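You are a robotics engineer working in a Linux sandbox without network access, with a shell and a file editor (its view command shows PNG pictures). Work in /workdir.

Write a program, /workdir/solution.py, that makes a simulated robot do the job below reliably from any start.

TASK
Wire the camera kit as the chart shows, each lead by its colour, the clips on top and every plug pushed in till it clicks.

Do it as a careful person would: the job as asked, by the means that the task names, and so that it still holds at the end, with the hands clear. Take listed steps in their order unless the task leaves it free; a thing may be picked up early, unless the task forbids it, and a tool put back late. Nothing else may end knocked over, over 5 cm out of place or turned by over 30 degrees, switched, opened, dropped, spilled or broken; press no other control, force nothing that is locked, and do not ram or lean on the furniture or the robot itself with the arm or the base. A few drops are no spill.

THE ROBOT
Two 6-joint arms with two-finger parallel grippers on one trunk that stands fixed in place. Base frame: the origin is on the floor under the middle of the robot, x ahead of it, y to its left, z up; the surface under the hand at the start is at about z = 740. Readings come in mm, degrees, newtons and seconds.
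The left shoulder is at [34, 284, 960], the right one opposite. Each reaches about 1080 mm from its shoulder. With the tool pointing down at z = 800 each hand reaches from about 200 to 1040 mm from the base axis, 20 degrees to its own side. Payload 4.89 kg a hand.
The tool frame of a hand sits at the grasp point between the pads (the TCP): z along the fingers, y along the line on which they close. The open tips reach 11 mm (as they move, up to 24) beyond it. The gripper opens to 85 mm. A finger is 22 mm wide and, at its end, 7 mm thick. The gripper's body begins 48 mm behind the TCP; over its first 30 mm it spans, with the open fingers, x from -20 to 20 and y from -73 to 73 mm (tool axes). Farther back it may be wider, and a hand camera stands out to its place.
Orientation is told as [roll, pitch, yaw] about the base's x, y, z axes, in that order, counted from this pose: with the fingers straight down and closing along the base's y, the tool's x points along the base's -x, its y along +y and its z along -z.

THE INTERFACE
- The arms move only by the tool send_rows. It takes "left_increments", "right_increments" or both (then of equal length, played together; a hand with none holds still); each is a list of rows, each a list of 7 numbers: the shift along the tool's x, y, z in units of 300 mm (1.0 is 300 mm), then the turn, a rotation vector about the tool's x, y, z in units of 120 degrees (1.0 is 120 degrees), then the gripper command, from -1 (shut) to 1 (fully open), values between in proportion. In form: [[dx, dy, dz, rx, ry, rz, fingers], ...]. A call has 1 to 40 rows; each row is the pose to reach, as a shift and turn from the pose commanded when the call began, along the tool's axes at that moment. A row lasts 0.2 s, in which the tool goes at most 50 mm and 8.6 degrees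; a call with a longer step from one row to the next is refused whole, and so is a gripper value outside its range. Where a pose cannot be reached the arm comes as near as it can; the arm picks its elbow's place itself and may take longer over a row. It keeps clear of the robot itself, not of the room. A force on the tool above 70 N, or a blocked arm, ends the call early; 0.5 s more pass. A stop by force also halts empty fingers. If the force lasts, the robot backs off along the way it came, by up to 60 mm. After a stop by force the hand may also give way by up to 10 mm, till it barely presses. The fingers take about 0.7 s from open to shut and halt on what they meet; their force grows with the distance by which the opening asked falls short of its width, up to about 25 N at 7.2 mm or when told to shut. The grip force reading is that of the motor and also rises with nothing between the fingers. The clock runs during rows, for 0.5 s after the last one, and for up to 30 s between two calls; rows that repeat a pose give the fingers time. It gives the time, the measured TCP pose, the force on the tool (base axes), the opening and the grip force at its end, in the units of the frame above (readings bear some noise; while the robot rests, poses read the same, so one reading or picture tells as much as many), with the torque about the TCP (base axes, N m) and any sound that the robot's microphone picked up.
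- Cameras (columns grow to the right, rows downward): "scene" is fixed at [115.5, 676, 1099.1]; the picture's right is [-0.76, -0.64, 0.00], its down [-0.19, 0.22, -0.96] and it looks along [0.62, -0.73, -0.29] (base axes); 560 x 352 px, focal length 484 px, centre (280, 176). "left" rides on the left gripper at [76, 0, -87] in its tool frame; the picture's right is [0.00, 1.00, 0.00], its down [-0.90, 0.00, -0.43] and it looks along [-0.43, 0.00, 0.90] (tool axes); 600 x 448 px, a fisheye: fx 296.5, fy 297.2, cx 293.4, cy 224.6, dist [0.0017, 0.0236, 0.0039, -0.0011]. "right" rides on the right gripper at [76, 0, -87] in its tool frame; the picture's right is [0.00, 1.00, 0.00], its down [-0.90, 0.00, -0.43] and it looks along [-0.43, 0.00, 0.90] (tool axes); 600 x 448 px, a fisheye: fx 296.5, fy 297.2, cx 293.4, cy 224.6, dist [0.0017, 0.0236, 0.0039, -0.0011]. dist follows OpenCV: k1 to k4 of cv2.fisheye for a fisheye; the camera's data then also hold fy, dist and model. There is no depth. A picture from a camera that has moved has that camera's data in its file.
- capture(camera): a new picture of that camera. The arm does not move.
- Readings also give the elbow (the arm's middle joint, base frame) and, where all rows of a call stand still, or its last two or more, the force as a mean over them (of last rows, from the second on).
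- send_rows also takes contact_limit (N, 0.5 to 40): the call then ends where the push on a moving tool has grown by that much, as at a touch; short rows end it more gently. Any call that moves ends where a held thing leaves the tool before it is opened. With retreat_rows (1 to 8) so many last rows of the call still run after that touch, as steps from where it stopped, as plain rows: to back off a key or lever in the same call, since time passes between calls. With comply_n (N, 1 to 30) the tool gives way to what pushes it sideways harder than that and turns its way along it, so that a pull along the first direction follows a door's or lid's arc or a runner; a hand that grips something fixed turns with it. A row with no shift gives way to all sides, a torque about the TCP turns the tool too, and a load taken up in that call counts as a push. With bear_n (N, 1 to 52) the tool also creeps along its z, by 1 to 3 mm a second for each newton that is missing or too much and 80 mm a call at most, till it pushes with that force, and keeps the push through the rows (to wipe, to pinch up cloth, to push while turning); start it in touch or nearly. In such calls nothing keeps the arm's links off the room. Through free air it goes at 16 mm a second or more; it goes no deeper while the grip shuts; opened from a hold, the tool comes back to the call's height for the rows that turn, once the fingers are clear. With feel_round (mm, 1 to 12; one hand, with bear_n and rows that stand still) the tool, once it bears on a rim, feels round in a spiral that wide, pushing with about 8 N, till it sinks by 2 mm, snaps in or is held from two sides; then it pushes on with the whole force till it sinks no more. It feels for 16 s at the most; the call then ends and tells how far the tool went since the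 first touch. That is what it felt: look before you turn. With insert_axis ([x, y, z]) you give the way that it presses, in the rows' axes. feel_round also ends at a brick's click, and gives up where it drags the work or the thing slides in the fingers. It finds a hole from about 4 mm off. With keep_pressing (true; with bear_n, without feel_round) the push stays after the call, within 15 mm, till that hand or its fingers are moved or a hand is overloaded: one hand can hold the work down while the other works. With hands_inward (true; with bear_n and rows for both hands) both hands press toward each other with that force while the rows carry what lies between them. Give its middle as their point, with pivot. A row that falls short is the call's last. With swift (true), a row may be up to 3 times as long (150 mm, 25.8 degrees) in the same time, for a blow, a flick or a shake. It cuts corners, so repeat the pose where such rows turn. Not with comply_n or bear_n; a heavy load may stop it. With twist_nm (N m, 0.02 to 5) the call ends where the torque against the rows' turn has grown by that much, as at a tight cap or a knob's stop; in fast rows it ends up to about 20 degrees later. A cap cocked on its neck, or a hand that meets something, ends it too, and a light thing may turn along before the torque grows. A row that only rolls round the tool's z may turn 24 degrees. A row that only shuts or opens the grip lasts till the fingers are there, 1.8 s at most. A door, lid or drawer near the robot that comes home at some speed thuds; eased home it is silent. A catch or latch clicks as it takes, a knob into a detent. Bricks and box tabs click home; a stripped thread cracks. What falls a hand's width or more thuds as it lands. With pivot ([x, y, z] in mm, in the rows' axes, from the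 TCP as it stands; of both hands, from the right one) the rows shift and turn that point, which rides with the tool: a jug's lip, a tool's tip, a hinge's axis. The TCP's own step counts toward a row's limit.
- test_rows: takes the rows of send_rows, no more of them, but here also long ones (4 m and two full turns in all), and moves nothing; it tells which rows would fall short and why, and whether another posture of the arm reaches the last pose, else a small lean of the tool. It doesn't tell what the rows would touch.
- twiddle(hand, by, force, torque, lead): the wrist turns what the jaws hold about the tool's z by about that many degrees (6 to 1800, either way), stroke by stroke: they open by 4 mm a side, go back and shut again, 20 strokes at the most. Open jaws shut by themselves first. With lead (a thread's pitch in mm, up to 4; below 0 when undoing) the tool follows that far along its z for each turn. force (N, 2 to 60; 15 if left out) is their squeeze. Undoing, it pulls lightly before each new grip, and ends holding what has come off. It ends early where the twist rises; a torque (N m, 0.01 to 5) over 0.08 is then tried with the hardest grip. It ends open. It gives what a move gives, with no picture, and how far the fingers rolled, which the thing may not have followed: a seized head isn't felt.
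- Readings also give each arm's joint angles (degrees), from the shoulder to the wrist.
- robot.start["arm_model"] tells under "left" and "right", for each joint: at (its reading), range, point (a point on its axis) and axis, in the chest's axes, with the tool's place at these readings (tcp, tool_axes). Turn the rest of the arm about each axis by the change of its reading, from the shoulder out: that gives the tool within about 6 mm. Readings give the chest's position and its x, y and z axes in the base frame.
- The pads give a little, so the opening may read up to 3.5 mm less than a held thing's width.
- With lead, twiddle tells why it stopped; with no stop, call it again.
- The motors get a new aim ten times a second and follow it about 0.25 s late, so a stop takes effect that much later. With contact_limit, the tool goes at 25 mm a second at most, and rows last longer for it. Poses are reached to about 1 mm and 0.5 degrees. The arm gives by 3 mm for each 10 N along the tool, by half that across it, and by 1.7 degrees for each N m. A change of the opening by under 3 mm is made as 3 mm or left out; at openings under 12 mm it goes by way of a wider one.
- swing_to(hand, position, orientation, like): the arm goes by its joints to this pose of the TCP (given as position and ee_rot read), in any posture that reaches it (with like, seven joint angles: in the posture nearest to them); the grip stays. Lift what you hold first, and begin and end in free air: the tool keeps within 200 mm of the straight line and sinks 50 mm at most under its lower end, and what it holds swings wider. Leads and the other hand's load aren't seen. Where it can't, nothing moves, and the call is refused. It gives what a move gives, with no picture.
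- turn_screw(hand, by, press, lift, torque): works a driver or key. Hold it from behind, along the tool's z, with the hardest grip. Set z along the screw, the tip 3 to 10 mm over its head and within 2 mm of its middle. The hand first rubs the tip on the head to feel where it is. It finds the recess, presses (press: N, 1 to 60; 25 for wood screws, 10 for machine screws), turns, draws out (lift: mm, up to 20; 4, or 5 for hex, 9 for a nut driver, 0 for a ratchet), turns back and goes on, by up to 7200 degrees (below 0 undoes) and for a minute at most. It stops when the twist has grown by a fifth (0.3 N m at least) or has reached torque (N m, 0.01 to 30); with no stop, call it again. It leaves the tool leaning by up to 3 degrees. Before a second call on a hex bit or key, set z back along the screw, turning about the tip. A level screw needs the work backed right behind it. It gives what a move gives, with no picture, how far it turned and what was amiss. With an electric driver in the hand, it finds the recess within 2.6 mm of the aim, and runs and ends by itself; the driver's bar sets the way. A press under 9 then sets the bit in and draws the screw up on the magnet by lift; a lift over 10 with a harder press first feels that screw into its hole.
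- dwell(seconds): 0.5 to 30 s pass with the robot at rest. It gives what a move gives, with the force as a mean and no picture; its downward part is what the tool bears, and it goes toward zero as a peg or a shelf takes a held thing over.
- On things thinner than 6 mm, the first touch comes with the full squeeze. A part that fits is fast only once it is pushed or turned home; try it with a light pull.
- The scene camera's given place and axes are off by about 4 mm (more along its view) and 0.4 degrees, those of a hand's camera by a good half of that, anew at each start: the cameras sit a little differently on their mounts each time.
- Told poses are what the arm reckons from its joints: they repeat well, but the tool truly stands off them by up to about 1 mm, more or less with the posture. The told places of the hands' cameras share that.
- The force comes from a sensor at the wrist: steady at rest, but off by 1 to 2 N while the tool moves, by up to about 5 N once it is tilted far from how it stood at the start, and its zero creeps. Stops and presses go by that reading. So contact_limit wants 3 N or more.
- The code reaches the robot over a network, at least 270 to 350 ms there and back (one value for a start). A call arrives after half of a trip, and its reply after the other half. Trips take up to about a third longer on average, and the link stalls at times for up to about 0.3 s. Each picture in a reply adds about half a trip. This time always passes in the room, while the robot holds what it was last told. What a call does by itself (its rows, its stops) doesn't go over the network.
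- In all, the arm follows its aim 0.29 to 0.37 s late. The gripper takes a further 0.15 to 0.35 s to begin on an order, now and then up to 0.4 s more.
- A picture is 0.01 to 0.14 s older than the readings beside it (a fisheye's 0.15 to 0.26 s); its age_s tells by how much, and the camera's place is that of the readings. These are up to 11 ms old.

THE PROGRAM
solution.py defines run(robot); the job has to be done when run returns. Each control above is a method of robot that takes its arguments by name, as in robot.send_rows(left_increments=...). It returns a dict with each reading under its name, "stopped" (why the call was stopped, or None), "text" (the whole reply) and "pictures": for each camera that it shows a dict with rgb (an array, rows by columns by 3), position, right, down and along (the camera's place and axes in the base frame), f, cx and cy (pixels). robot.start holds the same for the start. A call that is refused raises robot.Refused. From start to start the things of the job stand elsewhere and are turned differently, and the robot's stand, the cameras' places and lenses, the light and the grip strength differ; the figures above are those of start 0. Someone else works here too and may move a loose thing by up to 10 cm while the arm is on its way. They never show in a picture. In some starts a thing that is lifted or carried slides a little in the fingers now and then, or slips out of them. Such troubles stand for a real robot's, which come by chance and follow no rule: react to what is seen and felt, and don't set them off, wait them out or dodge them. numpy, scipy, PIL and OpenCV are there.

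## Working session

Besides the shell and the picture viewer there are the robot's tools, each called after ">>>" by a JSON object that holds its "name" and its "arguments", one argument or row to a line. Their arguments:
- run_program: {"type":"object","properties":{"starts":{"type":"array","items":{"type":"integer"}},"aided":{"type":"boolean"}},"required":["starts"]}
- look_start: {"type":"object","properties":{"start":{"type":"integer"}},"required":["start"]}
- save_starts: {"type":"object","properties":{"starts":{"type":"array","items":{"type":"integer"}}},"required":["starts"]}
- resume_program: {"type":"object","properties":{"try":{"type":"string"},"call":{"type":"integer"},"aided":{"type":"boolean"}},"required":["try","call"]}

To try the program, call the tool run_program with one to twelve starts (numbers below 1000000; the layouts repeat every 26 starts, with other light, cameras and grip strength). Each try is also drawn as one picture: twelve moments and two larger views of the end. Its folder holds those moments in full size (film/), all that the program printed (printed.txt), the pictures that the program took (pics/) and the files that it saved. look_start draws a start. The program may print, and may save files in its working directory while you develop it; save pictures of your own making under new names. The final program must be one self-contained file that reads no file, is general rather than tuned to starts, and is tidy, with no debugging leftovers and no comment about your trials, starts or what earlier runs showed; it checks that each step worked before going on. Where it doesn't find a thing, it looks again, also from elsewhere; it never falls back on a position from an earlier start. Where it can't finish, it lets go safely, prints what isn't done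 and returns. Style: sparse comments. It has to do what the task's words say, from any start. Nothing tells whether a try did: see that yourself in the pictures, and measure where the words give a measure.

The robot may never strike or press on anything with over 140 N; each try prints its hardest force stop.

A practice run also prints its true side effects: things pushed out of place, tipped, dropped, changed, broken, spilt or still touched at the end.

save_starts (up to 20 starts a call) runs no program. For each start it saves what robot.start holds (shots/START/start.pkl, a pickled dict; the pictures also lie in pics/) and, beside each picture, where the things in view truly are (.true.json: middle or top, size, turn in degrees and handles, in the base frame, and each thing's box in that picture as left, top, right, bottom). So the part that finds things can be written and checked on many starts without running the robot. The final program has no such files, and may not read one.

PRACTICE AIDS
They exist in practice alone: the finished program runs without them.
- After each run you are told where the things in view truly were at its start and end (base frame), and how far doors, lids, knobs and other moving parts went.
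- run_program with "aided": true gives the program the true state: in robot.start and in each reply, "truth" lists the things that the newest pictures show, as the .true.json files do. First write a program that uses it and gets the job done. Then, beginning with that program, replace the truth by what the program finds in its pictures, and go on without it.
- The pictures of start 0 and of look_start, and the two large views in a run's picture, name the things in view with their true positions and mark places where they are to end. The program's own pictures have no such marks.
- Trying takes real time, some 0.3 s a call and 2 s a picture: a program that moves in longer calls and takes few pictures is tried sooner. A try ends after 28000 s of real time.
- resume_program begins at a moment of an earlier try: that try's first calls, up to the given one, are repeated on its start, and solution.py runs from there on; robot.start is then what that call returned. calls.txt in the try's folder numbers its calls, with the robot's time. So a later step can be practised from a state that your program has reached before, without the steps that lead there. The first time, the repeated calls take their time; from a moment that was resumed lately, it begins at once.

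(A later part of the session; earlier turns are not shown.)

```bash
cd /workdir && sed -n 1,520p solution.py
```

```text
"""Wires the camera kit: five leads, each from its device to the switch, as on the chart.

Units are mm and degrees. The kit's axes run into the sockets, to the left and up from the table.
"""
from dataclasses import dataclass, replace
from itertools import permutations, product

import cv2
import numpy as np
from scipy.ndimage import map_coordinates
from scipy.optimize import least_squares
from scipy.spatial.transform import Rotation

# Each lead's sockets, the left one first.
CHART = {
    "red": ("DOOR", "port 1"),
    "yellow": ("YARD", "port 2"),
    "green": ("TILL", "port 4"),
    "blue": ("UPLINK", "RECORDER"),
    "black": ("DC IN", "SUPPLY"),
}

# The kit's front, counted to the left from the switch's port 1.
SOCKETS = {"DOOR": 294.0, "YARD": 190.0, "TILL": 86.0, "port 1": 0.0, "port 2": -29.0, "port 4": -87.0,
           "UPLINK": -116.3, "DC IN": -152.5, "RECORDER": -250.0, "SUPPLY": -437.5}
# Right end, left end, depth, and the front's lightness and blueness against the table.
CASES = [(252, 336, 84, 0.0, 0.25), (148, 232, 84, 0.0, 0.25), (44, 128, 84, 0.0, 0.25),
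         (-172, 20.5, 90, -0.9, 0.9), (-363, -196, 110, -1.2, 0.25), (-481, -393, 110, -0.3, 0.35)]
CASE_HEIGHT = 50.0
DOME_TOP = 100.0
SOCKET_HEIGHT = 26.0

TABLE = 740.0
# The part of the table that leads may lie on, in the kit's axes.
WORKTOP = np.array([[-500.0, -660.0], [70.0, 510.0]])
# A lead's length between the points that the fingers take.
LEAD = 435.0
CABLE = 4.4

# The point between the shut pads that takes a plug's axis, and the fingertips, in the tool frame.
PINCH = np.array([0.0, 0.0, 18.3])
TIP = 24.3
NARROW = 20.0
HOVER = 118.0
LEANS = (-5.0, -14.0)
CAMERA_AT = np.array([76.0, 0.0, -87.0])
CAMERA_AXES = np.array([[0.0, 1.0, 0.0], [-0.9026, 0.0, -0.4305], [-0.4305, 0.0, 0.9026]])
UP = np.array([0.0, 0.0, 1.0])
FINGERS_DOWN = np.diag([-1.0, 1.0, -1.0])


def orientation(yaw, lean, roll=0.0):
    return Rotation.from_euler("xyz", [roll, lean, yaw], degrees=True).as_matrix() @ FINGERS_DOWN


def heading(yaw):
    """Level unit vectors ahead and to the left."""
    c, s = np.cos(np.radians(yaw)), np.sin(np.radians(yaw))
    return np.array([c, s, 0.0]), np.array([-s, c, 0.0])


def wrap(angle, period=360.0):
    return (angle + period / 2) % period - period / 2


def ramp(value, low, high):
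    return np.clip((value - low) / (high - low), 0.0, 1.0)


def lattice(*axes):
    return np.stack(np.meshgrid(*axes, indexing="ij"), -1).astype(float)


def at_height(point, height):
    return np.array([point[0], point[1], TABLE + height])


def apart(a, b):
    """Level distance."""
    return np.linalg.norm((a - b)[..., :2], axis=-1)


def disk(size):
    return cv2.getStructuringElement(cv2.MORPH_ELLIPSE, (size, size))


def pixels(image, uv, order=1):
    return map_coordinates(image, [uv[..., 1], uv[..., 0]], order=order, mode="nearest")


class Lens:
    """A fisheye camera at a pose."""

    def __init__(self, picture, origin, axes):
        self.picture, self.origin, self.axes = picture, origin, axes

    def project(self, points):
        p = self.picture
        q = (points - self.origin) @ self.axes.T
        radius = np.hypot(q[..., 0], q[..., 1]) + 1e-9
        angle = np.arctan2(radius, q[..., 2])
        scale = angle * np.polyval([*p["dist"][::-1], 1.0], angle ** 2) / radius
        return np.stack([p["f"] * q[..., 0] * scale + p["cx"], p["fy"] * q[..., 1] * scale + p["cy"]], -1)

    def sample(self, image, points, outside=0.0):
        uv = self.project(points).astype(np.float32)
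        return cv2.remap(image, uv[..., 0], uv[..., 1], cv2.INTER_LINEAR, borderValue=outside)

    def outline(self, points):
        return cv2.convexHull(np.clip(self.project(points), -2000, 2000).round().astype(np.int32).reshape(-1, 2))


# Edges of an open pad in the tool frame, y from its face: ends, way to the brighter side, samples.
PAD_EDGES = [((-10.9, 0, -19), (-10.9, 0, 3), (-1, 0, 0), 8), ((-5, 0, 10.8), (6, 0, 10.8), (0, 0, 1), 5),
             ((11, 2.1, -21), (11, 2.1, 6), (0, 1, 0), 8), ((11, 7.4, -21), (11, 7.4, -2), (0, -1, 0), 6),
             ((11, 3.4, -25.6), (11, 6.1, -25.6), (0, 0, 1), 4), ((10.5, 0.5, 9.6), (10.5, 1.3, 9.6), (0, 0, 1), 3)]


def locate_camera(picture, opening):
    """The camera's place in the tool frame from the open pads' edges, and how well they match (0 to 1)."""
    points, bright, along = [], [], []
    for mirror in ([1, 1, 1], [1, -1, 1]):
        for start, end, way, count in PAD_EDGES:
            points += list((np.linspace(start, end, count) + [0, opening / 2, 0]) * mirror)
            bright += [np.multiply(way, mirror)] * count
            along += [np.subtract(end, start) * mirror] * count
    points = np.array(points)
    lens = Lens(picture, CAMERA_AT, CAMERA_AXES)
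    uv = lens.project(points)
    normal = (lens.project(points + 0.01 * np.array(along)) - uv)[:, ::-1] * [-1, 1]
    normal *= np.sign(((lens.project(points + 0.1 * np.array(bright)) - uv) * normal).sum(1))[:, None]
    normal /= np.linalg.norm(normal, axis=1, keepdims=True)

    grey = cv2.GaussianBlur(picture["rgb"].astype(np.float32).mean(2), (0, 0), 0.8)
    light = np.log(grey + 15)
    span = np.arange(-8, 8.1, 0.5)
    shifts = lattice(span, span, span).reshape(-1, 1, 3)
    uv = lens.project(points - shifts)
    score = np.clip(pixels(light, uv + 1.3 * normal) - pixels(light, uv - 1.3 * normal), -0.3, 0.3).mean(1) / 0.3
    shift = shifts[score.argmax(), 0]

    steps = np.arange(-2.5, 2.51, 0.1)
    across = lens.project(points - shift)[:, None] + steps[:, None] * normal[:, None]
    rise = pixels(grey, across + 0.7 * normal[:, None], 3) - pixels(grey, across - 0.7 * normal[:, None], 3)
    edges = across[np.arange(len(points)), rise.argmax(1)]
    clear = rise.max(1) > 3
    fit = least_squares(lambda s: ((lens.project(points - s) - edges) * normal).sum(1) * clear,
                        shift, loss="soft_l1", f_scale=0.3)
    return CAMERA_AT + fit.x, score.max()


class View(Lens):
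    """A hand camera's picture, with maps of how much each pixel looks like each lead."""

    # Direction of each colour from the table's, in log(R/G) and log(B/G), and how far it has to lie.
    HUES = {"red": (12, 0.14, 0.34), "yellow": (-92, 0.08, 0.18), "green": (-158, 0.14, 0.34), "blue": (135, 0.38, 0.56)}
    NARROW_GRIPPER = np.array([(243, 236), (344, 236), (372, 284), (440, 300), (530, 448), (57, 448), (147, 300), (215, 284)])

    def __init__(self, picture, origin, axes):
        super().__init__(picture, origin, axes)
        rgb = picture["rgb"]
        logs = np.log(cv2.GaussianBlur(rgb.astype(np.float32), (0, 0), 0.7) + 8)
        self.light = np.log(cv2.GaussianBlur(rgb.astype(np.float32).mean(2), (0, 0), 0.6) + 10)
        self.pallor = np.log(rgb.min(2).astype(np.float32) + 12)
        rows, columns = np.indices(rgb.shape[:2])
        self.free = (np.hypot(columns - picture["cx"], rows - picture["cy"]) < 325).astype(np.float32)
        cv2.fillPoly(self.free, [self.NARROW_GRIPPER], 0.0)
        self.chroma = logs[..., [0, 2]] - logs[..., 1:2]
        self.maps = self.unmasked = self.things = self.white = None

    def classify(self, hidden):
        """Works out the colour maps; hidden lists point sets whose outlines aren't table."""
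        for points in hidden:
            cv2.fillConvexPoly(self.free, self.outline(points), 0.0)
        free = self.free > 0
        if free.sum() < 1000:
            free = np.ones_like(free)
        chroma = self.chroma - np.median(self.chroma[free], axis=0)
        plain = (free & (np.linalg.norm(chroma, axis=2) < 0.09)).astype(np.float32)
        weight = cv2.GaussianBlur(plain, (0, 0), 12) + 1e-3
        chroma -= cv2.GaussianBlur(chroma * plain[..., None], (0, 0), 12) / weight[..., None]
        weight = cv2.GaussianBlur(plain, (0, 0), 7) + 1e-4
        dark = (cv2.GaussianBlur(self.light * plain, (0, 0), 7) + 1e-4 * np.median(self.light[free])) / weight - self.light

        size = np.linalg.norm(chroma, axis=2)
        hue = np.degrees(np.arctan2(chroma[..., 1], chroma[..., 0]))
        maps = {}
        for name, (way, low, high) in self.HUES.items():
            strength = size * ramp(np.abs(wrap(hue - way)), 40, 25)
            peak = np.clip(cv2.dilate(strength, np.ones((5, 5))), 1e-3, 0.7)
            maps[name] = ramp(strength / peak, 0.25, 0.6) * ramp(peak, low, high)
        coloured = cv2.dilate(np.max(list(maps.values()), 0), np.ones((5, 5)))
        bluish = (chroma[..., 1] - chroma[..., 0]) / np.sqrt(2)
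        ridge = cv2.morphologyEx(self.light, cv2.MORPH_BLACKHAT, disk(9))
        signs = ramp(dark, 0.05, 0.3) * ramp(bluish, 0.02, 0.1), ramp(dark, 0.7, 1.0), ramp(ridge, 0.27, 0.55)
        maps["black"] = np.max(signs, 0) * (1 - coloured)
        lead = np.max(list(maps.values()), 0)
        self.things = (np.maximum(ramp(size, 0.08, 0.18), lead) * self.free).astype(np.float32)
        # Glare and clips leave pale gaps in a plug's colour.
        pale = ramp(size, 0.06, 0.14) * (1 - lead)
        self.maps = {name: ((m + pale * cv2.morphologyEx(m * self.free, cv2.MORPH_CLOSE, disk(19))) * self.free).astype(np.float32)
                     for name, m in maps.items()}
        self.unmasked = {name: m.astype(np.float32) for name, m in maps.items()}
        self.white = (ramp(bluish, 0.03, 0.12) * ramp(size, 0.6, 0.45) * ramp(dark, 0.7, 0.35)).astype(np.float32)

    def others(self, colour):
        return np.max([m for name, m in self.maps.items() if name != colour], 0)


@dataclass(eq=False)
class Kit:
    """The row of devices: the foot of the front under port 1, and the way into the sockets."""
    origin: np.ndarray
    yaw: float

    def place(self, local):
        return self.origin + np.asarray(local, float) @ np.array([*heading(self.yaw), UP])

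    def local(self, points):
        return (points - self.origin) @ np.array([*heading(self.yaw), UP]).T

    def socket(self, name, before=0.0):
        return self.place([-before, SOCKETS[name], SOCKET_HEIGHT])

    def on_worktop(self, points, margin=0.0):
        flat = self.local(points)[..., :2]
        in_the_row = (flat[..., 0] > -margin) & (flat[..., 1] > CASES[-1][0] - 15) & (flat[..., 1] < CASES[0][1] + 15)
        return np.all((flat > WORKTOP[0] + margin) & (flat < WORKTOP[1] - margin), axis=-1) & ~in_the_row

    def encloses(self, name, plug):
        """Whether a plug's nose is within a socket."""
        ahead, left, _ = self.local(plug.at)
        return plug.fresh and ahead > -22 and abs(left - SOCKETS[name]) < 6 and abs(wrap(plug.yaw - self.yaw)) < 12

    def solids(self, plugged):
        """Boxes (low corner, high corner) in the kit's axes round the cases, domes and seated plugs."""
        boxes = [([0, right, 0], [depth, left, CASE_HEIGHT]) for right, left, depth, _, _ in CASES]
        for right, left, depth, _, _ in CASES[:3]:
            boxes.append(([4, right + 4, CASE_HEIGHT], [depth, left - 4, 66]))
            boxes.append(([11, right + 11, CASE_HEIGHT], [depth, left - 11, DOME_TOP]))
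        boxes += [([-42, SOCKETS[name] - 7, SOCKET_HEIGHT - 7], [0, SOCKETS[name] + 7, SOCKET_HEIGHT + 9]) for name in plugged]
        return np.array(boxes, float)

    def hidden(self, plugged):
        """Point sets round what hides the table."""
        sets = []
        for low, high in self.solids(plugged):
            for right in np.arange(low[1] - 2, high[1] + 2, 45):
                sets.append(self.place(lattice([low[0] - 2, high[0] + 2], [right, min(right + 46, high[1] + 2)], [low[2], high[2] + 2])))
        for right in np.arange(-700, 600, 50):
            sets.append(self.place(lattice([90, 200, 400, 1000], [right, right + 52], [0, 60])))
        return sets

    def loop(self, colour):
        """The curve that a lead will lie in once both its plugs are in."""
        first, second = (self.socket(name, 36) for name in CHART[colour])
        t = np.linspace(0, 1, 60)[:, None]
        curves = [first + (second - first) * t * t * (3 - 2 * t) - 3 * t * (1 - t) * bulge * heading(self.yaw)[0]
                  for bulge in range(100, 260, 5)]
        return min(curves, key=lambda curve: abs(apart(curve[1:], curve[:-1]).sum() - (LEAD - 40)))


def find_kit(views):
    """Matches the row's fronts, first by their colours along the foot, then by their edges."""
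    step = 2.0
    plane = lattice(np.arange(560, 1080, step), np.arange(-900, 900, step), [TABLE])[:, :, 0]
    ahead, left = np.arange(-24, 24, step), np.arange(-500, 356, step)
    pattern = np.zeros((len(ahead), len(left), 2), np.float32)
    for right_end, left_end, _, light, blue in CASES:
        pattern[np.ix_(ahead > 1, (left > right_end) & (left < left_end))] = light, 2 * blue
    pattern -= pattern.mean((0, 1))

    looks = [np.dstack([v.light, 2 * (v.chroma[..., 1] - v.chroma[..., 0])]) for v in views]
    total, weight = 0.0, 1e-9
    for view, look in zip(views, looks):
        seen = view.sample(view.free, plane) > 0.99
        flat = view.sample(look, plane)
        near = (seen / np.linalg.norm(plane - view.origin, axis=2) ** 12 * 1e32)[..., None]
        total, weight = total + near * (flat - np.median(flat[seen], axis=0)), weight + near
    match = cv2.matchTemplate((total / weight).astype(np.float32), pattern, cv2.TM_CCOEFF_NORMED)
    i, j = np.unravel_index(np.nanargmax(match), match.shape)
    if match[i, j] < 0.6:
        return None
    rough = plane[i, j] - [ahead[0], left[0], 0]

    inside, outside = [], []
    for right_end, left_end, _, _, _ in CASES:
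        for y in np.arange(right_end + 5, left_end - 4, 6):
            inside += [(0, y, 4)]
            outside += [(-2, y, 0)]
        for z in (5, 9, 13):
            inside += [(0, right_end + 2, z), (0, left_end - 2, z)]
            outside += [(0, right_end - 2, z), (0, left_end + 2, z)]

    def contrast(kit):
        score = 0.0
        for view, look in zip(views, looks):
            a, b = kit.place([inside]), kit.place([outside])
            near = np.abs(a[..., 1] - view.origin[1]) < 330
            change = np.linalg.norm(view.sample(look, a) - view.sample(look, b), axis=-1)
            score += (np.minimum(change, 1.5) * view.sample(view.free, a) * near).sum()
        return score

    kit = Kit(rough, 0.0)
    for size in (2.0, 0.5):
        span = size * np.arange(-3, 4)
        kit = max((Kit(kit.origin + [x, y, 0], kit.yaw + turn / 5) for x in span for y in span for turn in span[1:-1]), key=contrast)
    return kit


def find_socket(view, kit, name, expected):
    """Where the socket's dark mouth is, and its contrast (0 to 1); the height is taken as expected."""
    ahead, left = heading(kit.yaw)
    if name in CHART["black"]:
        angles = np.linspace(0, 2 * np.pi, 24, endpoint=False)
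        outward = np.outer(np.cos(angles), left) + np.outer(np.sin(angles), UP)
        rim = 3.0 * outward
    else:
        rim, outward = [], []
        for side in (1, -1):
            rim += [t * left + side * 4.4 * UP for t in np.linspace(-5, 5, 8)]
            rim += [side * 6.2 * left + t * UP for t in np.linspace(-3.3, 3.3, 6)]
            outward += [side * UP] * 8 + [side * left] * 6
    gap = 0.55 * np.array(outward)
    spots = expected + lattice(np.arange(-12, 12.1, 0.2), np.arange(-7, 7.1, 0.2)).reshape(-1, 1, 2) @ np.array([ahead, left])
    step = pixels(view.light, view.project(spots + rim + gap)) - pixels(view.light, view.project(spots + rim - gap))
    score = np.clip(step, -0.4, 0.4).mean(1) / 0.4
    return spots[score > 0.97 * score.max(), 0].mean(0) if score.max() > 0 else expected, score.max()


@dataclass(eq=False)
class Shape:
    """A plug along its axis, from the point that the fingers take."""
    rear: float
    front: float
    tip: float
    half_width: float
    half_height: float
    keyed: bool

    def lies_flat(self, grip):
        return -0.5 < grip - 2 * self.half_width < 1.3

    def sections(self):
        """Level slices of the coloured parts: rear, front, half width, height."""
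        h = self.half_height
        if self.keyed:
            body = [(self.rear, self.front, self.half_width, z) for z in np.linspace(0.7, 2 * h - 0.7, 4)]
        else:
            body = [(self.rear, self.front, h * np.cos(a), h + h * np.sin(a)) for a in np.radians([-60, -30, 0, 30, 60])]
        return body + [(self.rear - 5, self.rear + 3, 3.7, h), (self.rear - 10, self.rear, 3.0, h), (self.rear - 22, self.rear, 2.2, h)]


RJ45 = Shape(rear=-10.0, front=16.0, tip=28.5, half_width=7.0, half_height=6.0, keyed=True)
BARREL = Shape(rear=-11.0, front=17.0, tip=25.0, half_width=6.5, half_height=6.5, keyed=False)


def shape_of(colour):
    return BARREL if colour == "black" else RJ45


@dataclass(eq=False)
class Plug:
    colour: str
    at: np.ndarray
    yaw: float
    score: float = 0.0
    range: float = 0.0
    fresh: bool = False
    rolled: bool = False


def silhouette(shape, spot, yaw, points, eye):
    """Signed distance of points on a level plane from the plug's outline as seen from the eye."""
    ahead, left = heading(yaw)
    offset = points - spot
    lean = (spot - eye) / (eye[2] - spot[2])
    along, across = offset @ ahead, offset @ left
    distance = np.inf
    for rear, front, half, height in shape.sections():
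        shift = lean * (TABLE + height - spot[2])
        a = np.abs(along - shift @ ahead - (rear + front) / 2) - (front - rear) / 2 + 1.5
        b = np.abs(across - shift @ left) - half + 1.5
        distance = np.minimum(distance, np.hypot(np.maximum(a, 0), np.maximum(b, 0)) + np.minimum(np.maximum(a, b), 0) - 1.5)
    return distance


def fit_plug(view, colour, spot, known):
    """Fits the plug's outline to the colour map near a spot; known weighs the pixels that tell."""
    shape = shape_of(colour)
    blur = max(0.5, np.linalg.norm(spot - view.origin) / 330)

    def drawn(at, yaw, points):
        return 1 / (1 + np.exp(np.clip(silhouette(shape, at, yaw, points, view.origin) / blur * 2, -30, 30)))

    def patch(at, yaw, size):
        ahead, left = heading(yaw)
        grid = lattice(np.arange(-30 - size, 27 + size), np.arange(-13 - size, 14 + size))
        return grid, at + grid @ np.array([ahead, left])

    best = (-np.inf,)
    for yaw in range(-180, 180, 12):
        _, points = patch(spot, yaw, 12)
        model = drawn(spot, yaw, patch(spot, yaw, 0)[1]).astype(np.float32)
        signed = (2 * view.sample(view.maps[colour], points) - 0.8) * view.sample(known, points)
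        match = cv2.matchTemplate(signed, model - 0.25, cv2.TM_CCORR)
        i, j = np.unravel_index(match.argmax(), match.shape)
        best = max(best, (match[i, j], yaw, tuple(points[i + 30, j + 13])))
    yaw, at = float(best[1]), np.array(best[2])

    for _ in range(2):
        grid, points = patch(at, yaw, 0)
        seen, weight = view.sample(view.maps[colour], points), view.sample(known, points)
        if shape.keyed:
            lean = (at - view.origin) / (view.origin[2] - at[2]) * 7 @ np.array(heading(yaw)).T
            weight = weight * ~((grid[..., 0] - lean[0] > shape.front - 10) & (np.abs(grid[..., 1] - lean[1]) < 3.8))
        fit = least_squares(lambda q: ((drawn(at + [q[0], q[1], 0], yaw + q[2], points) - seen) * weight).ravel(),
                            np.zeros(3), loss="soft_l1", f_scale=0.4, max_nfev=12)
        at, yaw = at + [fit.x[0], fit.x[1], 0], yaw + fit.x[2]
    model = drawn(at, yaw, points)
    shared = (np.minimum(model, seen) * weight).sum()
    missing, extra = (np.maximum(model - seen, 0) * weight).sum(), (np.maximum(seen - model, 0) * weight).sum()
    score = shared / (shared + missing + 0.5 * extra + 0.2 * (model * (1 - weight)).sum() + 1e-6)

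    def along_axis(ahead, left, up):
        return at + lattice(ahead, left, [up])[:, :, 0] @ np.array([*heading(yaw), UP])

    nose = along_axis(np.arange(shape.front + 2, shape.tip + 1), [-2, -1, 0, 1, 2], 2.0 * shape.keyed)
    if shape.keyed:
        shine = ramp(view.sample(view.white, nose).mean(), 0.1, 0.5)
    else:
        body = np.median(view.sample(view.light, along_axis([-4, 0, 4], [-3, 0, 3], 0.0)))
        shine = ramp(view.sample(view.light, nose).max() - body, 0.25, 0.5)
    shine = max(shine, 0.5 * (1 - view.sample(known, nose).mean()))
    return Plug(colour, at, wrap(yaw), score * (0.75 + 0.25 * shine), np.linalg.norm(at - view.origin), True)


def find_plugs(view, colour, kit):
    """The loose plugs of one colour in a view, best first."""
    height = view.origin[2] - TABLE
    span = np.arange(-1, 1, 1.5 / min(1.4 * height, 520)) * min(1.4 * height, 520)
    plane = view.origin * [1, 1, 0] + lattice(span, span, [TABLE + shape_of(colour).half_height])[:, :, 0]
    crowded = cv2.blur(view.sample(view.things, plane), (35, 35)) > 0.6 * cv2.blur(view.sample(view.free, plane), (35, 35))
    usable = ~crowded & (apart(plane, view.origin) < 1.4 * height) & kit.on_worktop(plane, -15)
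    known = (view.free * (1 - cv2.dilate(view.others(colour), np.ones((3, 3))))).astype(np.float32)
    window = disk(9).astype(np.float32) / disk(9).sum()
    mass = cv2.filter2D(view.sample(view.maps[colour] * known, plane) * usable, -1, window)
    mass /= np.maximum(cv2.filter2D(view.sample(known, plane), -1, window), 0.6)
    plugs = []
    for _ in range(8):
        if mass.max() < 0.55 or sum(plug.score > 0.8 for plug in plugs) == 2:
            break
        i, j = np.unravel_index(mass.argmax(), mass.shape)
        cv2.circle(mass, (int(j), int(i)), 10, 0.0, -1)
        fit = fit_plug(view, colour, plane[i, j], known)
        rivals = [plug for plug in plugs if apart(plug.at, fit.at) < 12]
        if fit.score > max([0.6] + [plug.score for plug in rivals]):
            plugs = [plug for plug in plugs if plug not in rivals] + [fit]
    return sorted(plugs, key=lambda plug: -plug.score)[:2]


def straight(start, end, way, count):
    """Samples of an edge and of its mirror image, each with the way across it."""
    return [[point * mirror, np.multiply(way, mirror)] for point in np.linspace(start, end, count) for mirror in ([1, 1, 1], [1, -1, 1])]


def rounded(x, radius, angles):
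    return [[(x, radius * np.sin(a), radius * np.cos(a)), (0, np.sin(a), np.cos(a))] for a in np.radians(angles)]


# The edges that the hand's camera sees on a plug between the pads.
HELD_EDGES = {
    RJ45: np.array(straight((28.5, 1, 3), (28.5, 4.6, 3), (1, 0, 0), 3) + straight((16, 3.9, 5), (16, 5.6, 5), (1, 0, 0), 3)
                   + straight((9.3, 0.3, 7), (9.3, 1.7, 7), (1, 0, 0), 3) + straight((11, 2.8, 6.8), (14, 2.8, 6.4), (0, 1, 0), 2)
                   + straight((-10, 4.9, -6), (-10, 6, -6), (1, 0, 0), 2) + straight((-10, 1, 6), (-10, 5, 6), (1, 0, 0), 2)
                   + straight((-16, 3.4, 0), (-19, 3.1, 0), (0, 1, 0), 2) + straight((-22, 2.2, 0), (-24, 2.2, 0), (0, 1, 0), 1)
                   + rounded(-20, 3, [-35, -12, 12, 35])),
    BARREL: np.array(rounded(25, 1.7, [-50, -25, 0, 25, 50]) + straight((23, 1.6, 0), (24.3, 1.6, 0), (0, 1, 0), 2)
                     + rounded(16, 6.5, [-45, -30, -8, 0, 8, 30, 45]) + rounded(-12, 6.5, [-30, -10, 10, 30])
                     + straight((-17, 3.1, 0), (-20, 2.6, 0), (0, 1, 0), 3) + straight((-22.5, 2.1, 0), (-24, 2.1, 0), (0, 1, 0), 2)
                     + rounded(-20.7, 2.7, [-35, -12, 12, 35])),
}


def fit_held(view, shape, origin, axes):
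    """A held plug's origin and axes (rows), how far its nose has dipped from the pose expected, and the match (0 to 1)."""
    logs = np.log(cv2.GaussianBlur(view.picture["rgb"].astype(np.float32), (0, 0), 0.6) + 12)
    points, ways = HELD_EDGES[shape].transpose(1, 0, 2)

    def middle(pose):
        """The picture hardly tells the height; a plug that dips has lain nose down on the table, so it sits higher."""
        return origin + (pose[..., :3] + 0.3 * np.maximum(pose[..., 3:], 0) * UP) @ axes

    def drawn(pose, points):
        c, s = np.cos(np.radians(pose[..., 3:])), np.sin(np.radians(pose[..., 3:]))
        x, y, z = points.T
        return view.project(middle(pose)[..., None, :] + np.stack(np.broadcast_arrays(c * x + s * z, y, c * z - s * x), -1) @ axes)

    def contrast(uv, gap):
        sides = [cv2.remap(logs, (uv + side * gap).astype(np.float32), None, cv2.INTER_LINEAR) for side in (1, -1)]
        return np.linalg.norm(sides[0] - sides[1], axis=-1)

    normal = drawn(np.zeros(4), points + 0.1 * ways) - drawn(np.zeros(4), points)
    normal /= np.linalg.norm(normal, axis=1, keepdims=True)
    poses = lattice(np.arange(-9, 9.1, 0.5), np.arange(-0.8, 0.9, 0.4), [-1, 0, 1, 2], np.arange(-14, 19, 1.5)).reshape(-1, 4)
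    match = np.sqrt(np.minimum(contrast(drawn(poses, points), 0.9 * normal) / 0.8, 1)).mean(1)
    best = (match - 0.003 * np.sum((poses / [3.0, 1.0, 0.8, 6.0]) ** 2, 1)).argmax()
    pose = poses[best]
    steps = np.arange(-1.6, 1.61, 0.1)
    for _ in range(2):
        across = drawn(pose, points)[:, None] + steps[:, None] * normal[:, None]
        rise = contrast(across, 0.7 * normal[:, None])
        edges = across[np.arange(len(points)), rise.argmax(1)]
        weight = ramp(rise.max(1), 0.04, 0.25) * (np.abs(steps[rise.argmax(1)]) < 1.55)
        pose = least_squares(lambda q: np.append(((drawn(q, points) - edges) * normal).sum(1) * weight, q / [5.0, 1.7, 0.33, 10.0]),
                             pose, loss="soft_l1", f_scale=0.4).x
    dipped = Rotation.from_euler("y", pose[3], degrees=True).as_matrix().T @ axes
    return middle(pose), dipped, pose[3], match[best]
```

```bash
cd /workdir && sed -n 520,1010p solution.py
```

```text
def clip_on_top(view, origin, axes):
    """Whether the pale clip shows on the front of a plug's body."""
    front, rear = (view.sample(view.pallor, origin + lattice(ahead, np.arange(-2, 3), [5.5])[:, :, 0] @ axes).mean(0)
                   for ahead in ([12, 13, 14], [1, 3, 5]))
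    return (front - rear).max() > 0.25


def colour_held(view, origin, axes):
    """The colour of the plug between the pads."""
    spine = origin + lattice(np.arange(-22, 4), [-1.5, 0, 1.5], [3.0])[:, :, 0] @ axes
    shares = {name: view.sample(image, spine).mean() for name, image in view.unmasked.items()} | {"black": 0.35}
    return max(shares, key=shares.get)


class Surface:
    """The table from above: a layer for each lead's colour, and one for anything at all."""

    CELL = 1.5

    def __init__(self, kit):
        self.kit = kit
        ahead, left = (np.arange(low - 30, high + 30, self.CELL) for low, high in WORKTOP.T)
        self.cells = kit.place(lattice(ahead, left, [3.0])[:, :, 0])
        self.layers = {name: np.zeros(self.cells.shape[:2], np.float32) for name in [*CHART, "things"]}
        self.sharpness = np.zeros(self.cells.shape[:2], np.float32)
        self.photo = np.zeros(self.cells.shape, np.float32)

    def update(self, view, plugged):
        height = view.origin[2] - TABLE
        distance = np.linalg.norm(self.cells - view.origin, axis=2)
        sharpness = height / distance ** 2 * (view.sample(view.free, self.cells) > 0.99) * (distance < 1.8 * height)
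        better = sharpness > self.sharpness
        self.sharpness[better] = sharpness[better]
        self.photo[better] = np.log(view.sample(view.picture["rgb"], self.cells)[better] + 20.0)
        self.layers["things"][better] = view.sample(view.things, self.cells)[better]
        for colour, sockets in CHART.items():
            # A cable sags from a seated plug to the table.
            reach = np.min([apart(self.cells, self.kit.socket(name)) if name in plugged else distance + 1e3 for name in sockets], 0)
            rise = (SOCKET_HEIGHT - 3) * np.exp(-(np.maximum(reach - 40, 0) / 60) ** 2)
            self.layers[colour][better] = view.sample(view.maps[colour], self.cells + rise[..., None] * UP)[better]

    def moved(self, colour):
        self.sharpness *= 0.25
        self.layers[colour][:] = 0

    def index(self, points):
        return (self.kit.local(points)[..., :2] - WORKTOP[0] + 30) / self.CELL

    def sample(self, layer, points):
        return map_coordinates(layer, np.moveaxis(self.index(points), -1, 0), order=1)

    def obstacles(self, colours, traces=()):
        """Two layers without specks: some leads with some traced cables, and those leads' plugs alone."""
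        layers = [ramp(self.layers[colour], 0.35, 0.7) for colour in colours]
        layers = [layer * ramp(cv2.GaussianBlur(layer, (0, 0), 6), 0.07, 0.11) for layer in layers]
        leads = np.max(layers, 0)
        for spots in traces:
            cv2.polylines(leads, [self.index(spots)[:, ::-1].round().astype(np.int32)], False, 1.0, 2)
        return leads, np.max([cv2.morphologyEx(layer, cv2.MORPH_OPEN, disk(7)) for layer in layers], 0)

    def crowd(self, obstacles):
        """A layer that grows from 0 to 1 toward the obstacles."""
        taken = cv2.GaussianBlur(obstacles[0], (0, 0), 1.0) > 0.4
        gap = cv2.distanceTransform((~taken).astype(np.uint8), cv2.DIST_L2, 3) * self.CELL
        return ramp(gap, 34, 12).astype(np.float32)

    def clutter(self, obstacles, spot, yaw, width, ahead=12.5, own=False):
        """The areas (mm2) of what bars a hold, and of cables under the fingertips; own counts the lead itself among those."""
        side = opening_for(width) / 2 + 9
        grid = lattice(np.arange(-12.5, ahead), np.arange(-side, side + 0.1))
        points, across = spot + grid @ np.array(heading(yaw)), np.abs(grid[..., 1])
        leads, plugs = (self.sample(layer, points) for layer in obstacles)
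        anything = self.sample(self.layers["things"], points) * (across > width / 2 + 6) * own
        between = across < 4.5
        beside = ~between & (grid[..., 0] < 13)
        return np.array([(leads * between + plugs * beside).sum(), (np.maximum(leads, anything) * beside).sum()])

    def plug_on_the_way(self, obstacles, start, slide):
        """Whether fingertips that slide from a place would run into a plug."""
        grid = lattice(np.arange(11, np.linalg.norm(slide) + 26), np.arange(-22, 23))
        yaw = np.degrees(np.arctan2(slide[1], slide[0]))
        return self.sample(obstacles[1], start + grid @ np.array(heading(yaw))).sum() > 15

    def crossings(self, first, second):
        """Where two cables cross: the place, how surely (0 to 1) the second lies on top, and its way (1 to the first's left, else -1)."""
        def area(a, b):
            return a[..., 0] * b[..., 1] - a[..., 1] * b[..., 0]

        def look(spots):
            return np.median([self.sample(self.photo[..., i], spots) for i in range(3)], 1)

        ways, other_ways, between = np.diff(first, axis=0)[:, None], np.diff(second, axis=0), second[:-1] - first[:-1, None]
        sense = area(ways, other_ways) + 1e-9
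        along, other_along = area(between, other_ways) / sense, area(between, ways) / sense
        gaps = apart(first[:, None], second)
        clear = first[gaps.min(1) > 6], second[gaps.min(0) > 6]
        for i, j in np.argwhere((np.abs(along - 0.5) < 0.5) & (np.abs(other_along - 0.5) < 0.5) & all(map(len, clear))):
            place = first[i] + along[i, j] * ways[i, 0]
            under, over = (look(spots[np.argsort(apart(spots, place))[:6]]) for spots in clear)
            top = look(place + lattice([-1, 0, 1], [-1, 0, 1], [0]).reshape(-1, 3))
            share = (top - under) @ (over - under) / (np.sum((over - under) ** 2) + 1e-6)
            yield place, ramp(share, 0.35, 0.65), np.sign(sense[i, j])

    def trace(self, colour, spot, yaw):
        """Follows a cable from a spot along a heading: its points, 5 mm apart, and their headings."""
        own = self.layers[colour]
        trail = own + 0.3 * np.max([self.layers[other] for other in all_but(colour)], 0)
        turns, steps, shifts = np.arange(-25, 26, 2.5), np.arange(3, 16), np.arange(-4, 4.1, 0.5)
        spots, yaws, sure = [spot], [yaw], 1
        for _ in range(int((LEAD - 40) / 5)):
            score = self.sample(trail, np.array([spot + np.outer(steps, heading(yaw + turn)[0]) for turn in turns])).mean(1)
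            if score.max() < 0.2 or len(spots) > sure + 12:
                break
            yaw += 0.7 * turns[score > 0.9 * score.max()].mean()
            spot = spot + 5 * heading(yaw)[0]
            across = spot + np.outer(shifts, heading(yaw)[1])
            weight = self.sample(own, across) + 0.02
            spot = (spot + weight @ across / weight.sum()) / 2
            spots.append(spot)
            yaws.append(yaw)
            if weight.max() > 0.4:
                sure = len(spots)
        return np.array(spots[:sure]), np.array(yaws[:sure])

    def cable_at(self, colour, spot, yaw):
        """The middle and heading of the cable near a spot, and how surely it is there (0 to 1)."""
        trials = [(spot + shift * heading(yaw)[1], yaw + turn) for shift in np.arange(-10, 10.1, 0.5) for turn in range(-24, 25, 4)]
        strip = lattice(np.arange(-11, 12, 2), [-1.2, 0, 1.2])
        scores = self.sample(self.layers[colour], np.array([at + strip @ np.array(heading(angle)) for at, angle in trials])).mean((1, 2))
        return *trials[scores.argmax()], scores.max()


def all_but(colour):
    return [other for other in CHART if other != colour]


def opening_for(width):
    return NARROW if width > 2 * CABLE else 13.0


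# Boxes round the nearly shut gripper and its camera: from, to, half width, and height over the fingertips from, to.
GRIPPER = [(-11, 11, 21, 0, 38), (-20, 20, 26, 38, 72), (-14, 14, 44, 42, 72), (-20, 20, 70, 72, 102),
           (-45, 45, 70, 102, 130), (-105, -40, 25, 85, 130)]
GRIPPER_POINTS = np.array([lattice(-np.linspace(back, front, 7), np.linspace(-half, half, 13), TIP - np.linspace(low, high, 6))
                           for back, front, half, low, high in GRIPPER]).reshape(-1, 3)


def standing(lean):
    """The pinch point's height when the fingertips stand on the table."""
    return (TIP - PINCH[2]) * np.cos(np.radians(lean)) + 11 * abs(np.sin(np.radians(lean)))


class Hand:
    """One arm with its gripper and camera.

    A stop is (place, yaw, lean); its place is that of self.point, which rides with the tool.
    """

    WRIST, REACH, TWIST = 242.0, 912.0, 165.0

    def __init__(self, robot, side, sounds):
        self.robot, self.side, self.sounds = robot, side, sounds
        self.sign = 1 if side == "left" else -1
        self.shoulder = np.add(robot.start["chest position"], robot.start["arm_model"][side]["point"][0])
        self.reply = robot.start
        self.tcp, self.axes = self.measured
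        self.point = PINCH
        self.opening = NARROW
        picture = robot.start["pictures"][side]
        self.told_offset = picture["position"] - self.tcp - self.tool_axes(picture) @ CAMERA_AT
        place, match = locate_camera(picture, self.width)
        self.camera_at = place if match > 0.7 else CAMERA_AT

    @property
    def measured(self):
        roll, lean, yaw = self.reply[self.side + "_ee_rot"]
        return np.array(self.reply[self.side + "_position"], float), orientation(yaw, lean, roll)

    @property
    def position(self):
        tcp, axes = self.measured
        return tcp + axes @ self.point

    @property
    def force(self):
        return np.array(self.reply[self.side + "_force"], float)

    @property
    def width(self):
        return self.reply[self.side + "_gripper_width"]

    @property
    def aim(self):
        """The stop commanded last."""
        _, lean, yaw = Rotation.from_matrix(self.axes @ FINGERS_DOWN).as_euler("xyz", degrees=True)
        bearing = self.bearing(self.tcp)
        return self.tcp + self.axes @ self.point, bearing + wrap(yaw - bearing), lean

    def bearing(self, place):
        """The yaw at which the last joint is in the middle of its range."""
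        x, y, _ = place - self.shoulder
        return np.degrees(np.arctan2(y, x)) + 12 * self.sign

    def stretch(self, place, yaw, lean):
        """The share of the arm's reach that the pinch point takes at a stop."""
        if abs(yaw - self.bearing(place)) > self.TWIST:
            return np.inf
        return np.linalg.norm(place - orientation(yaw, lean)[:, 2] * (self.WRIST + PINCH[2]) - self.shoulder) / self.REACH

    @staticmethod
    def tool_axes(picture):
        return Rotation.from_matrix(np.array([picture["right"], picture["down"], picture["along"]]).T @ CAMERA_AXES).as_matrix()

    def look(self):
        reply = self.robot.capture(camera=self.side)
        self.listen(reply)
        picture = reply["pictures"][self.side]
        axes = self.tool_axes(picture)
        tcp = picture["position"] - self.told_offset - axes @ CAMERA_AT
        view = View(picture, tcp + axes @ self.camera_at, CAMERA_AXES @ axes.T)
        view.tcp, view.tool = tcp, axes
        return view

    def listen(self, reply):
        if reply.get("heard"):
            self.sounds.append(str(reply["heard"]))

    def poses(self, stops, step):
        """TCP poses, a row apart, through the stops."""
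        poses, last = [], np.hstack(self.aim)
        for stop in map(np.hstack, stops):
            change = stop - last
            count = max(1, int(np.ceil(max(np.linalg.norm(change[:3]) / step, np.linalg.norm(change[3:]) / 7.5))))
            for between in np.linspace(last, stop, count + 1)[1:]:
                axes = orientation(*between[3:])
                poses.append((between[:3] - axes @ self.point, axes))
            last = stop
        return poses

    def rows(self, poses):
        grip = self.opening / 42.5 - 1
        return [[*(self.axes.T @ (tcp - self.tcp) / 300).tolist(),
                 *(Rotation.from_matrix(self.axes.T @ axes).as_rotvec(degrees=True) / 120).tolist(), grip] for tcp, axes in poses]

    def arrived(self, reply, pose):
        """Takes in the reply to rows that end in a pose; whether the hand got there."""
        self.reply = reply
        self.listen(reply)
        (tcp, axes), (true_tcp, true_axes) = pose, self.measured
        if reply["stopped"] or "out of reach" in reply["text"] or np.linalg.norm(tcp - true_tcp) > 12:
            self.tcp, self.axes = true_tcp, true_axes
            return False
        trust = 0.3 * (np.linalg.norm(self.force) < 3)
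        slip = Rotation.from_matrix(axes.T @ true_axes).as_rotvec()
        self.tcp, self.axes = tcp + trust * (true_tcp - tcp), axes @ Rotation.from_rotvec(trust * slip).as_matrix()
        return True

    def follow(self, poses, **options):
        for first in range(0, len(poses), 40):
            part = poses[first:first + 40]
            if not self.arrived(self.robot.send_rows(**{self.side + "_increments": self.rows(part)}, **options), part[-1]):
                return False
        return True

    def move(self, *stops, step=42.0, **options):
        """Goes through the stops; False if something ended the move early."""
        return self.follow(self.poses(stops, step), **options)

    def shift(self, offset, **options):
        place, yaw, lean = self.aim
        return self.move((place + offset, yaw, lean), **options)

    def grip(self, opening):
        self.opening = opening
        self.follow([(self.tcp, self.axes)])

    def rise(self):
        """The stop, if one is needed, that lifts the hand clear."""
        place, yaw, lean = self.aim
        return [(at_height(place, HOVER - 25), yaw, lean)] if place[2] < TABLE + HOVER - 30 else []

    def travel(self, place, yaw, lean):
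        """Goes to a stop in free air, or as near as the arm reaches."""
        for _ in range(30):
            if not 1 < self.stretch(place, yaw, lean) < np.inf:
                break
            place = place + 5 * (self.shoulder - place) * [1, 1, 0] / apart(self.shoulder, place)
        self.opening = NARROW
        return self.move(*self.rise(), (place, yaw, lean))

    def back_toward(self, place, length):
        """Slackens a cable that has snagged on the way from a place."""
        way = (place - self.aim[0]) * [1, 1, 0]
        self.shift(way * min(1, length / max(np.linalg.norm(way), 1)), step=10)

    def let_go(self, opening):
        """Opens the fingers and lifts them clear, giving way to a cable that is taut round them."""
        self.point = PINCH
        self.grip(opening)
        for height in (self.aim[0][2] - TABLE + 35, HOVER - 25):
            place, yaw, lean = self.aim
            self.move((at_height(place, height), yaw, lean), step=20)
            for _ in range(3):
                pull = self.force * [1, 1, 0]
                if np.linalg.norm(pull) > 3.5:
                    self.shift(20 * pull / np.linalg.norm(pull), step=5, contact_limit=8)


def move_together(robot, plans):
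    """Moves both hands at once; plans maps a hand to its stops."""
    paths = {hand: hand.poses(stops, 42.0) for hand, stops in plans.items()}
    count = max(len(path) for path in paths.values())
    paths = {hand: path + path[-1:] * (count - len(path)) for hand, path in paths.items()}
    for first in range(0, count, 40):
        parts = {hand: path[first:first + 40] for hand, path in paths.items()}
        reply = robot.send_rows(**{hand.side + "_increments": hand.rows(part) for hand, part in parts.items()})
        if not all([hand.arrived(reply, part[-1]) for hand, part in parts.items()]):
            return


@dataclass
class Hold:
    """A way to take a plug or a cable; raised keeps the fingertips above cables that lie beside it."""
    hand: Hand
    spot: np.ndarray
    yaw: float
    lean: float
    width: float = 0.0
    raised: bool = False
    clutter: float = 0.0

    def stop(self):
        return at_height(self.spot, standing(self.lean)), self.yaw, self.lean

    def fits(self, width):
        """Whether the fingers have shut on the right thing; with no cable near, a wider one is a plug that lies on its edge."""
        clear = self.width == 2 * RJ45.half_width and not self.raised and self.clutter < 12
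        return -2.5 < width - self.width < (5.2 if clear else 1.3)


def outward(colour, socket):
    """1 for a lead's left socket, -1 for its right one."""
    return 1 if socket == CHART[colour][0] else -1


def unwound(plug, socket):
    """The plug's yaw, counted so that turning it to its socket doesn't wind the cable."""
    middle = 50 * outward(plug.colour, socket)
    return middle + wrap(plug.yaw - middle)


class Job:
    def __init__(self, robot):
        self.robot = robot
        self.sounds = []
        self.hands = [Hand(robot, side, self.sounds) for side in ("left", "right")]
        self.hand = self.lead = self.kit = self.surface = None
        # For each socket that is done, the hand that did it and where that hand found it.
        self.plugged = {}
        self.loose = {colour: [] for colour in CHART}
        self.setbacks = dict.fromkeys(CHART, 0)
        self.misses, self.snags = [], {colour: [] for colour in CHART}
        self.chance = np.random.default_rng(0)

    def open_sockets(self, colour):
        return [name for name in CHART[colour] if name not in self.plugged]

    def seated(self, colour):
        return [Plug(colour, self.kit.socket(name, 28), self.kit.yaw) for name in CHART[colour] if name in self.plugged]

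    def other_ends(self, plug):
        return [end for end in self.loose[plug.colour] + self.seated(plug.colour) if apart(end.at, plug.at) > 25]

    def heard(self, sound, since=0):
        return any(sound in text for text in self.sounds[since:])

    def clicked(self, since):
        return self.heard("snap", since) or self.heard("click", since)

    # Getting about

    def park(self, hand):
        rest = np.array([500.0, 520.0 * hand.sign, TABLE + 290])
        if np.linalg.norm(hand.aim[0] - rest) > 20:
            hand.travel(rest, 0, 0)

    def use(self, hand):
        for other in self.hands:
            if other is not hand:
                self.park(other)
        self.hand = hand

    def effort(self, hand, *stops):
        """How awkward some stops are for a hand; infinite where it doesn't reach."""
        stretch = max(hand.stretch(*stop) for stop in stops)
        return 3 * stretch + 0.4 * (hand is not self.hand) if stretch < 1 else np.inf

    def collides(self, place, yaw, lean, plugged):
        points = self.kit.local(place + (GRIPPER_POINTS - PINCH) @ orientation(yaw, lean).T)[:, None]
        stiff_ends = [([-58, SOCKETS[name] - 2, 15], [-42, SOCKETS[name] + 2, SOCKET_HEIGHT + 2]) for name in plugged]
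        boxes = np.array([*self.kit.solids(plugged), *stiff_ends])
        return bool(np.any(np.all((points > boxes[:, 0] - 1.5) & (points < boxes[:, 1] + 1.5), axis=2)))

    # Looking

    def survey(self):
        for x, y, height, lean in ((645, 40, 275, -22), (605, -60, 305, -30), (620, 140, 245, -12)):
            move_together(self.robot, {hand: [(at_height([x, y + 230 * hand.sign], height), 0, lean)] for hand in self.hands})
            views = [hand.look() for hand in self.hands]
            self.kit = find_kit(views)
            if self.kit:
                self.surface = Surface(self.kit)
                lookouts = {hand: [(self.kit.place([-250, 190 * hand.sign - 70, 285]), self.kit.yaw, 0)] for hand in self.hands}
                move_together(self.robot, lookouts)
                for view in views + [hand.look() for hand in self.hands]:
                    self.note(view)
                return True
        return False

    def note(self, view):
        """Brings the surface and the loose plugs up to date with a view."""
        def in_plain_sight(plug):
            around = plug.at + lattice([-25, 0, 25], [-25, 0, 25], [0])[:, :, 0]
            return view.sample(view.free, around).min() > 0.9 and apart(plug.at, view.origin) < 0.9 * (view.origin[2] - TABLE)

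        view.classify(self.kit.hidden(self.plugged))
        self.surface.update(view, self.plugged)
        for colour in CHART:
            wanted = len(self.open_sockets(colour))
            found = find_plugs(view, colour, self.kit) if wanted else []
            earlier = [plug for plug in self.loose[colour] if not in_plain_sight(plug)]
            kept = []
            for plug in sorted(found + earlier, key=lambda p: p.range / 1500 - p.score - 0.25 * p.fresh):
                if all(apart(plug.at, other.at) > 25 or (plug in found) == (other in found) for other in kept):
                    kept.append(plug)
            self.loose[colour] = kept[:wanted]

    def disturbed(self, colour):
        self.surface.moved(colour)
        for plugs in self.loose.values():
            for plug in plugs:
                plug.fresh = False

    def look_over(self, ahead, left):
        """A wide view round a place given in the kit's axes."""
        stop = self.kit.place([ahead, left, 285]), self.kit.yaw, 0
        self.use(min(self.hands, key=lambda hand: self.effort(hand, stop)))
        self.hand.travel(*stop)
        self.note(self.hand.look())

    def hover(self, hold):
        """A close view from above a hold."""
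        self.use(hold.hand)
        self.hand.travel(at_height(hold.spot + 10 * heading(hold.yaw)[0], HOVER), hold.yaw, hold.lean)
        self.note(self.hand.look())

    def viewpoint(self, spot, yaw):
        """A hold to look at a spot from, along a heading if a hand reaches that."""
        def cost(hold):
            return min(self.effort(hold.hand, hold.stop()), 9 + hold.hand.stretch(*hold.stop())) + 0.5 * (hold.yaw != yaw)

        holds = [Hold(hand, spot, angle, LEANS[0]) for angle in (yaw, wrap(yaw, 180), self.kit.yaw) for hand in self.hands]
        return min(holds, key=cost)

    def trace(self, end):
        return self.surface.trace(end.colour, end.at - 20 * heading(end.yaw)[0], end.yaw + 180)

    def in_the_way(self, plug):
        """The other leads, and the far part of the plug's own."""
        return self.surface.obstacles(all_but(plug.colour), [self.trace(end)[0][:55] for end in self.other_ends(plug)])

    def locate(self, colour):
        """A lead's loose plugs as they lie now; one that isn't seen is put, with no score, where the cable ends."""
        def seen():
            return [plug for plug in self.loose[colour] if plug.fresh]

        wanted = len(self.open_sockets(colour))
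        hints = [end.at for end in self.loose[colour] + self.seated(colour)] or [self.kit.socket(name, 120) for name in CHART[colour]]
        x, y, _ = self.kit.local(np.mean(hints, 0))
        for ahead, left in ((np.clip(x - 60, -300, -180), y), (-150, y + 170), (-150, y - 170), (-290, 200), (-290, -330)):
            self.look_over(ahead, np.clip(left, -500, 380))
            known = seen() + self.seated(colour)
            if len(known) == 1:
                spots, yaws = self.trace(known[0])
                guess = Plug(colour, spots[-1] + 20 * heading(yaws[-1])[0], wrap(yaws[-1]))
                if len(spots) > 55 and self.kit.on_worktop(guess.at):
                    self.hover(self.viewpoint(guess.at, self.kit.yaw))
                    return (seen() + [guess])[:wanted]
            if len(known) == 2:
                return seen()
```

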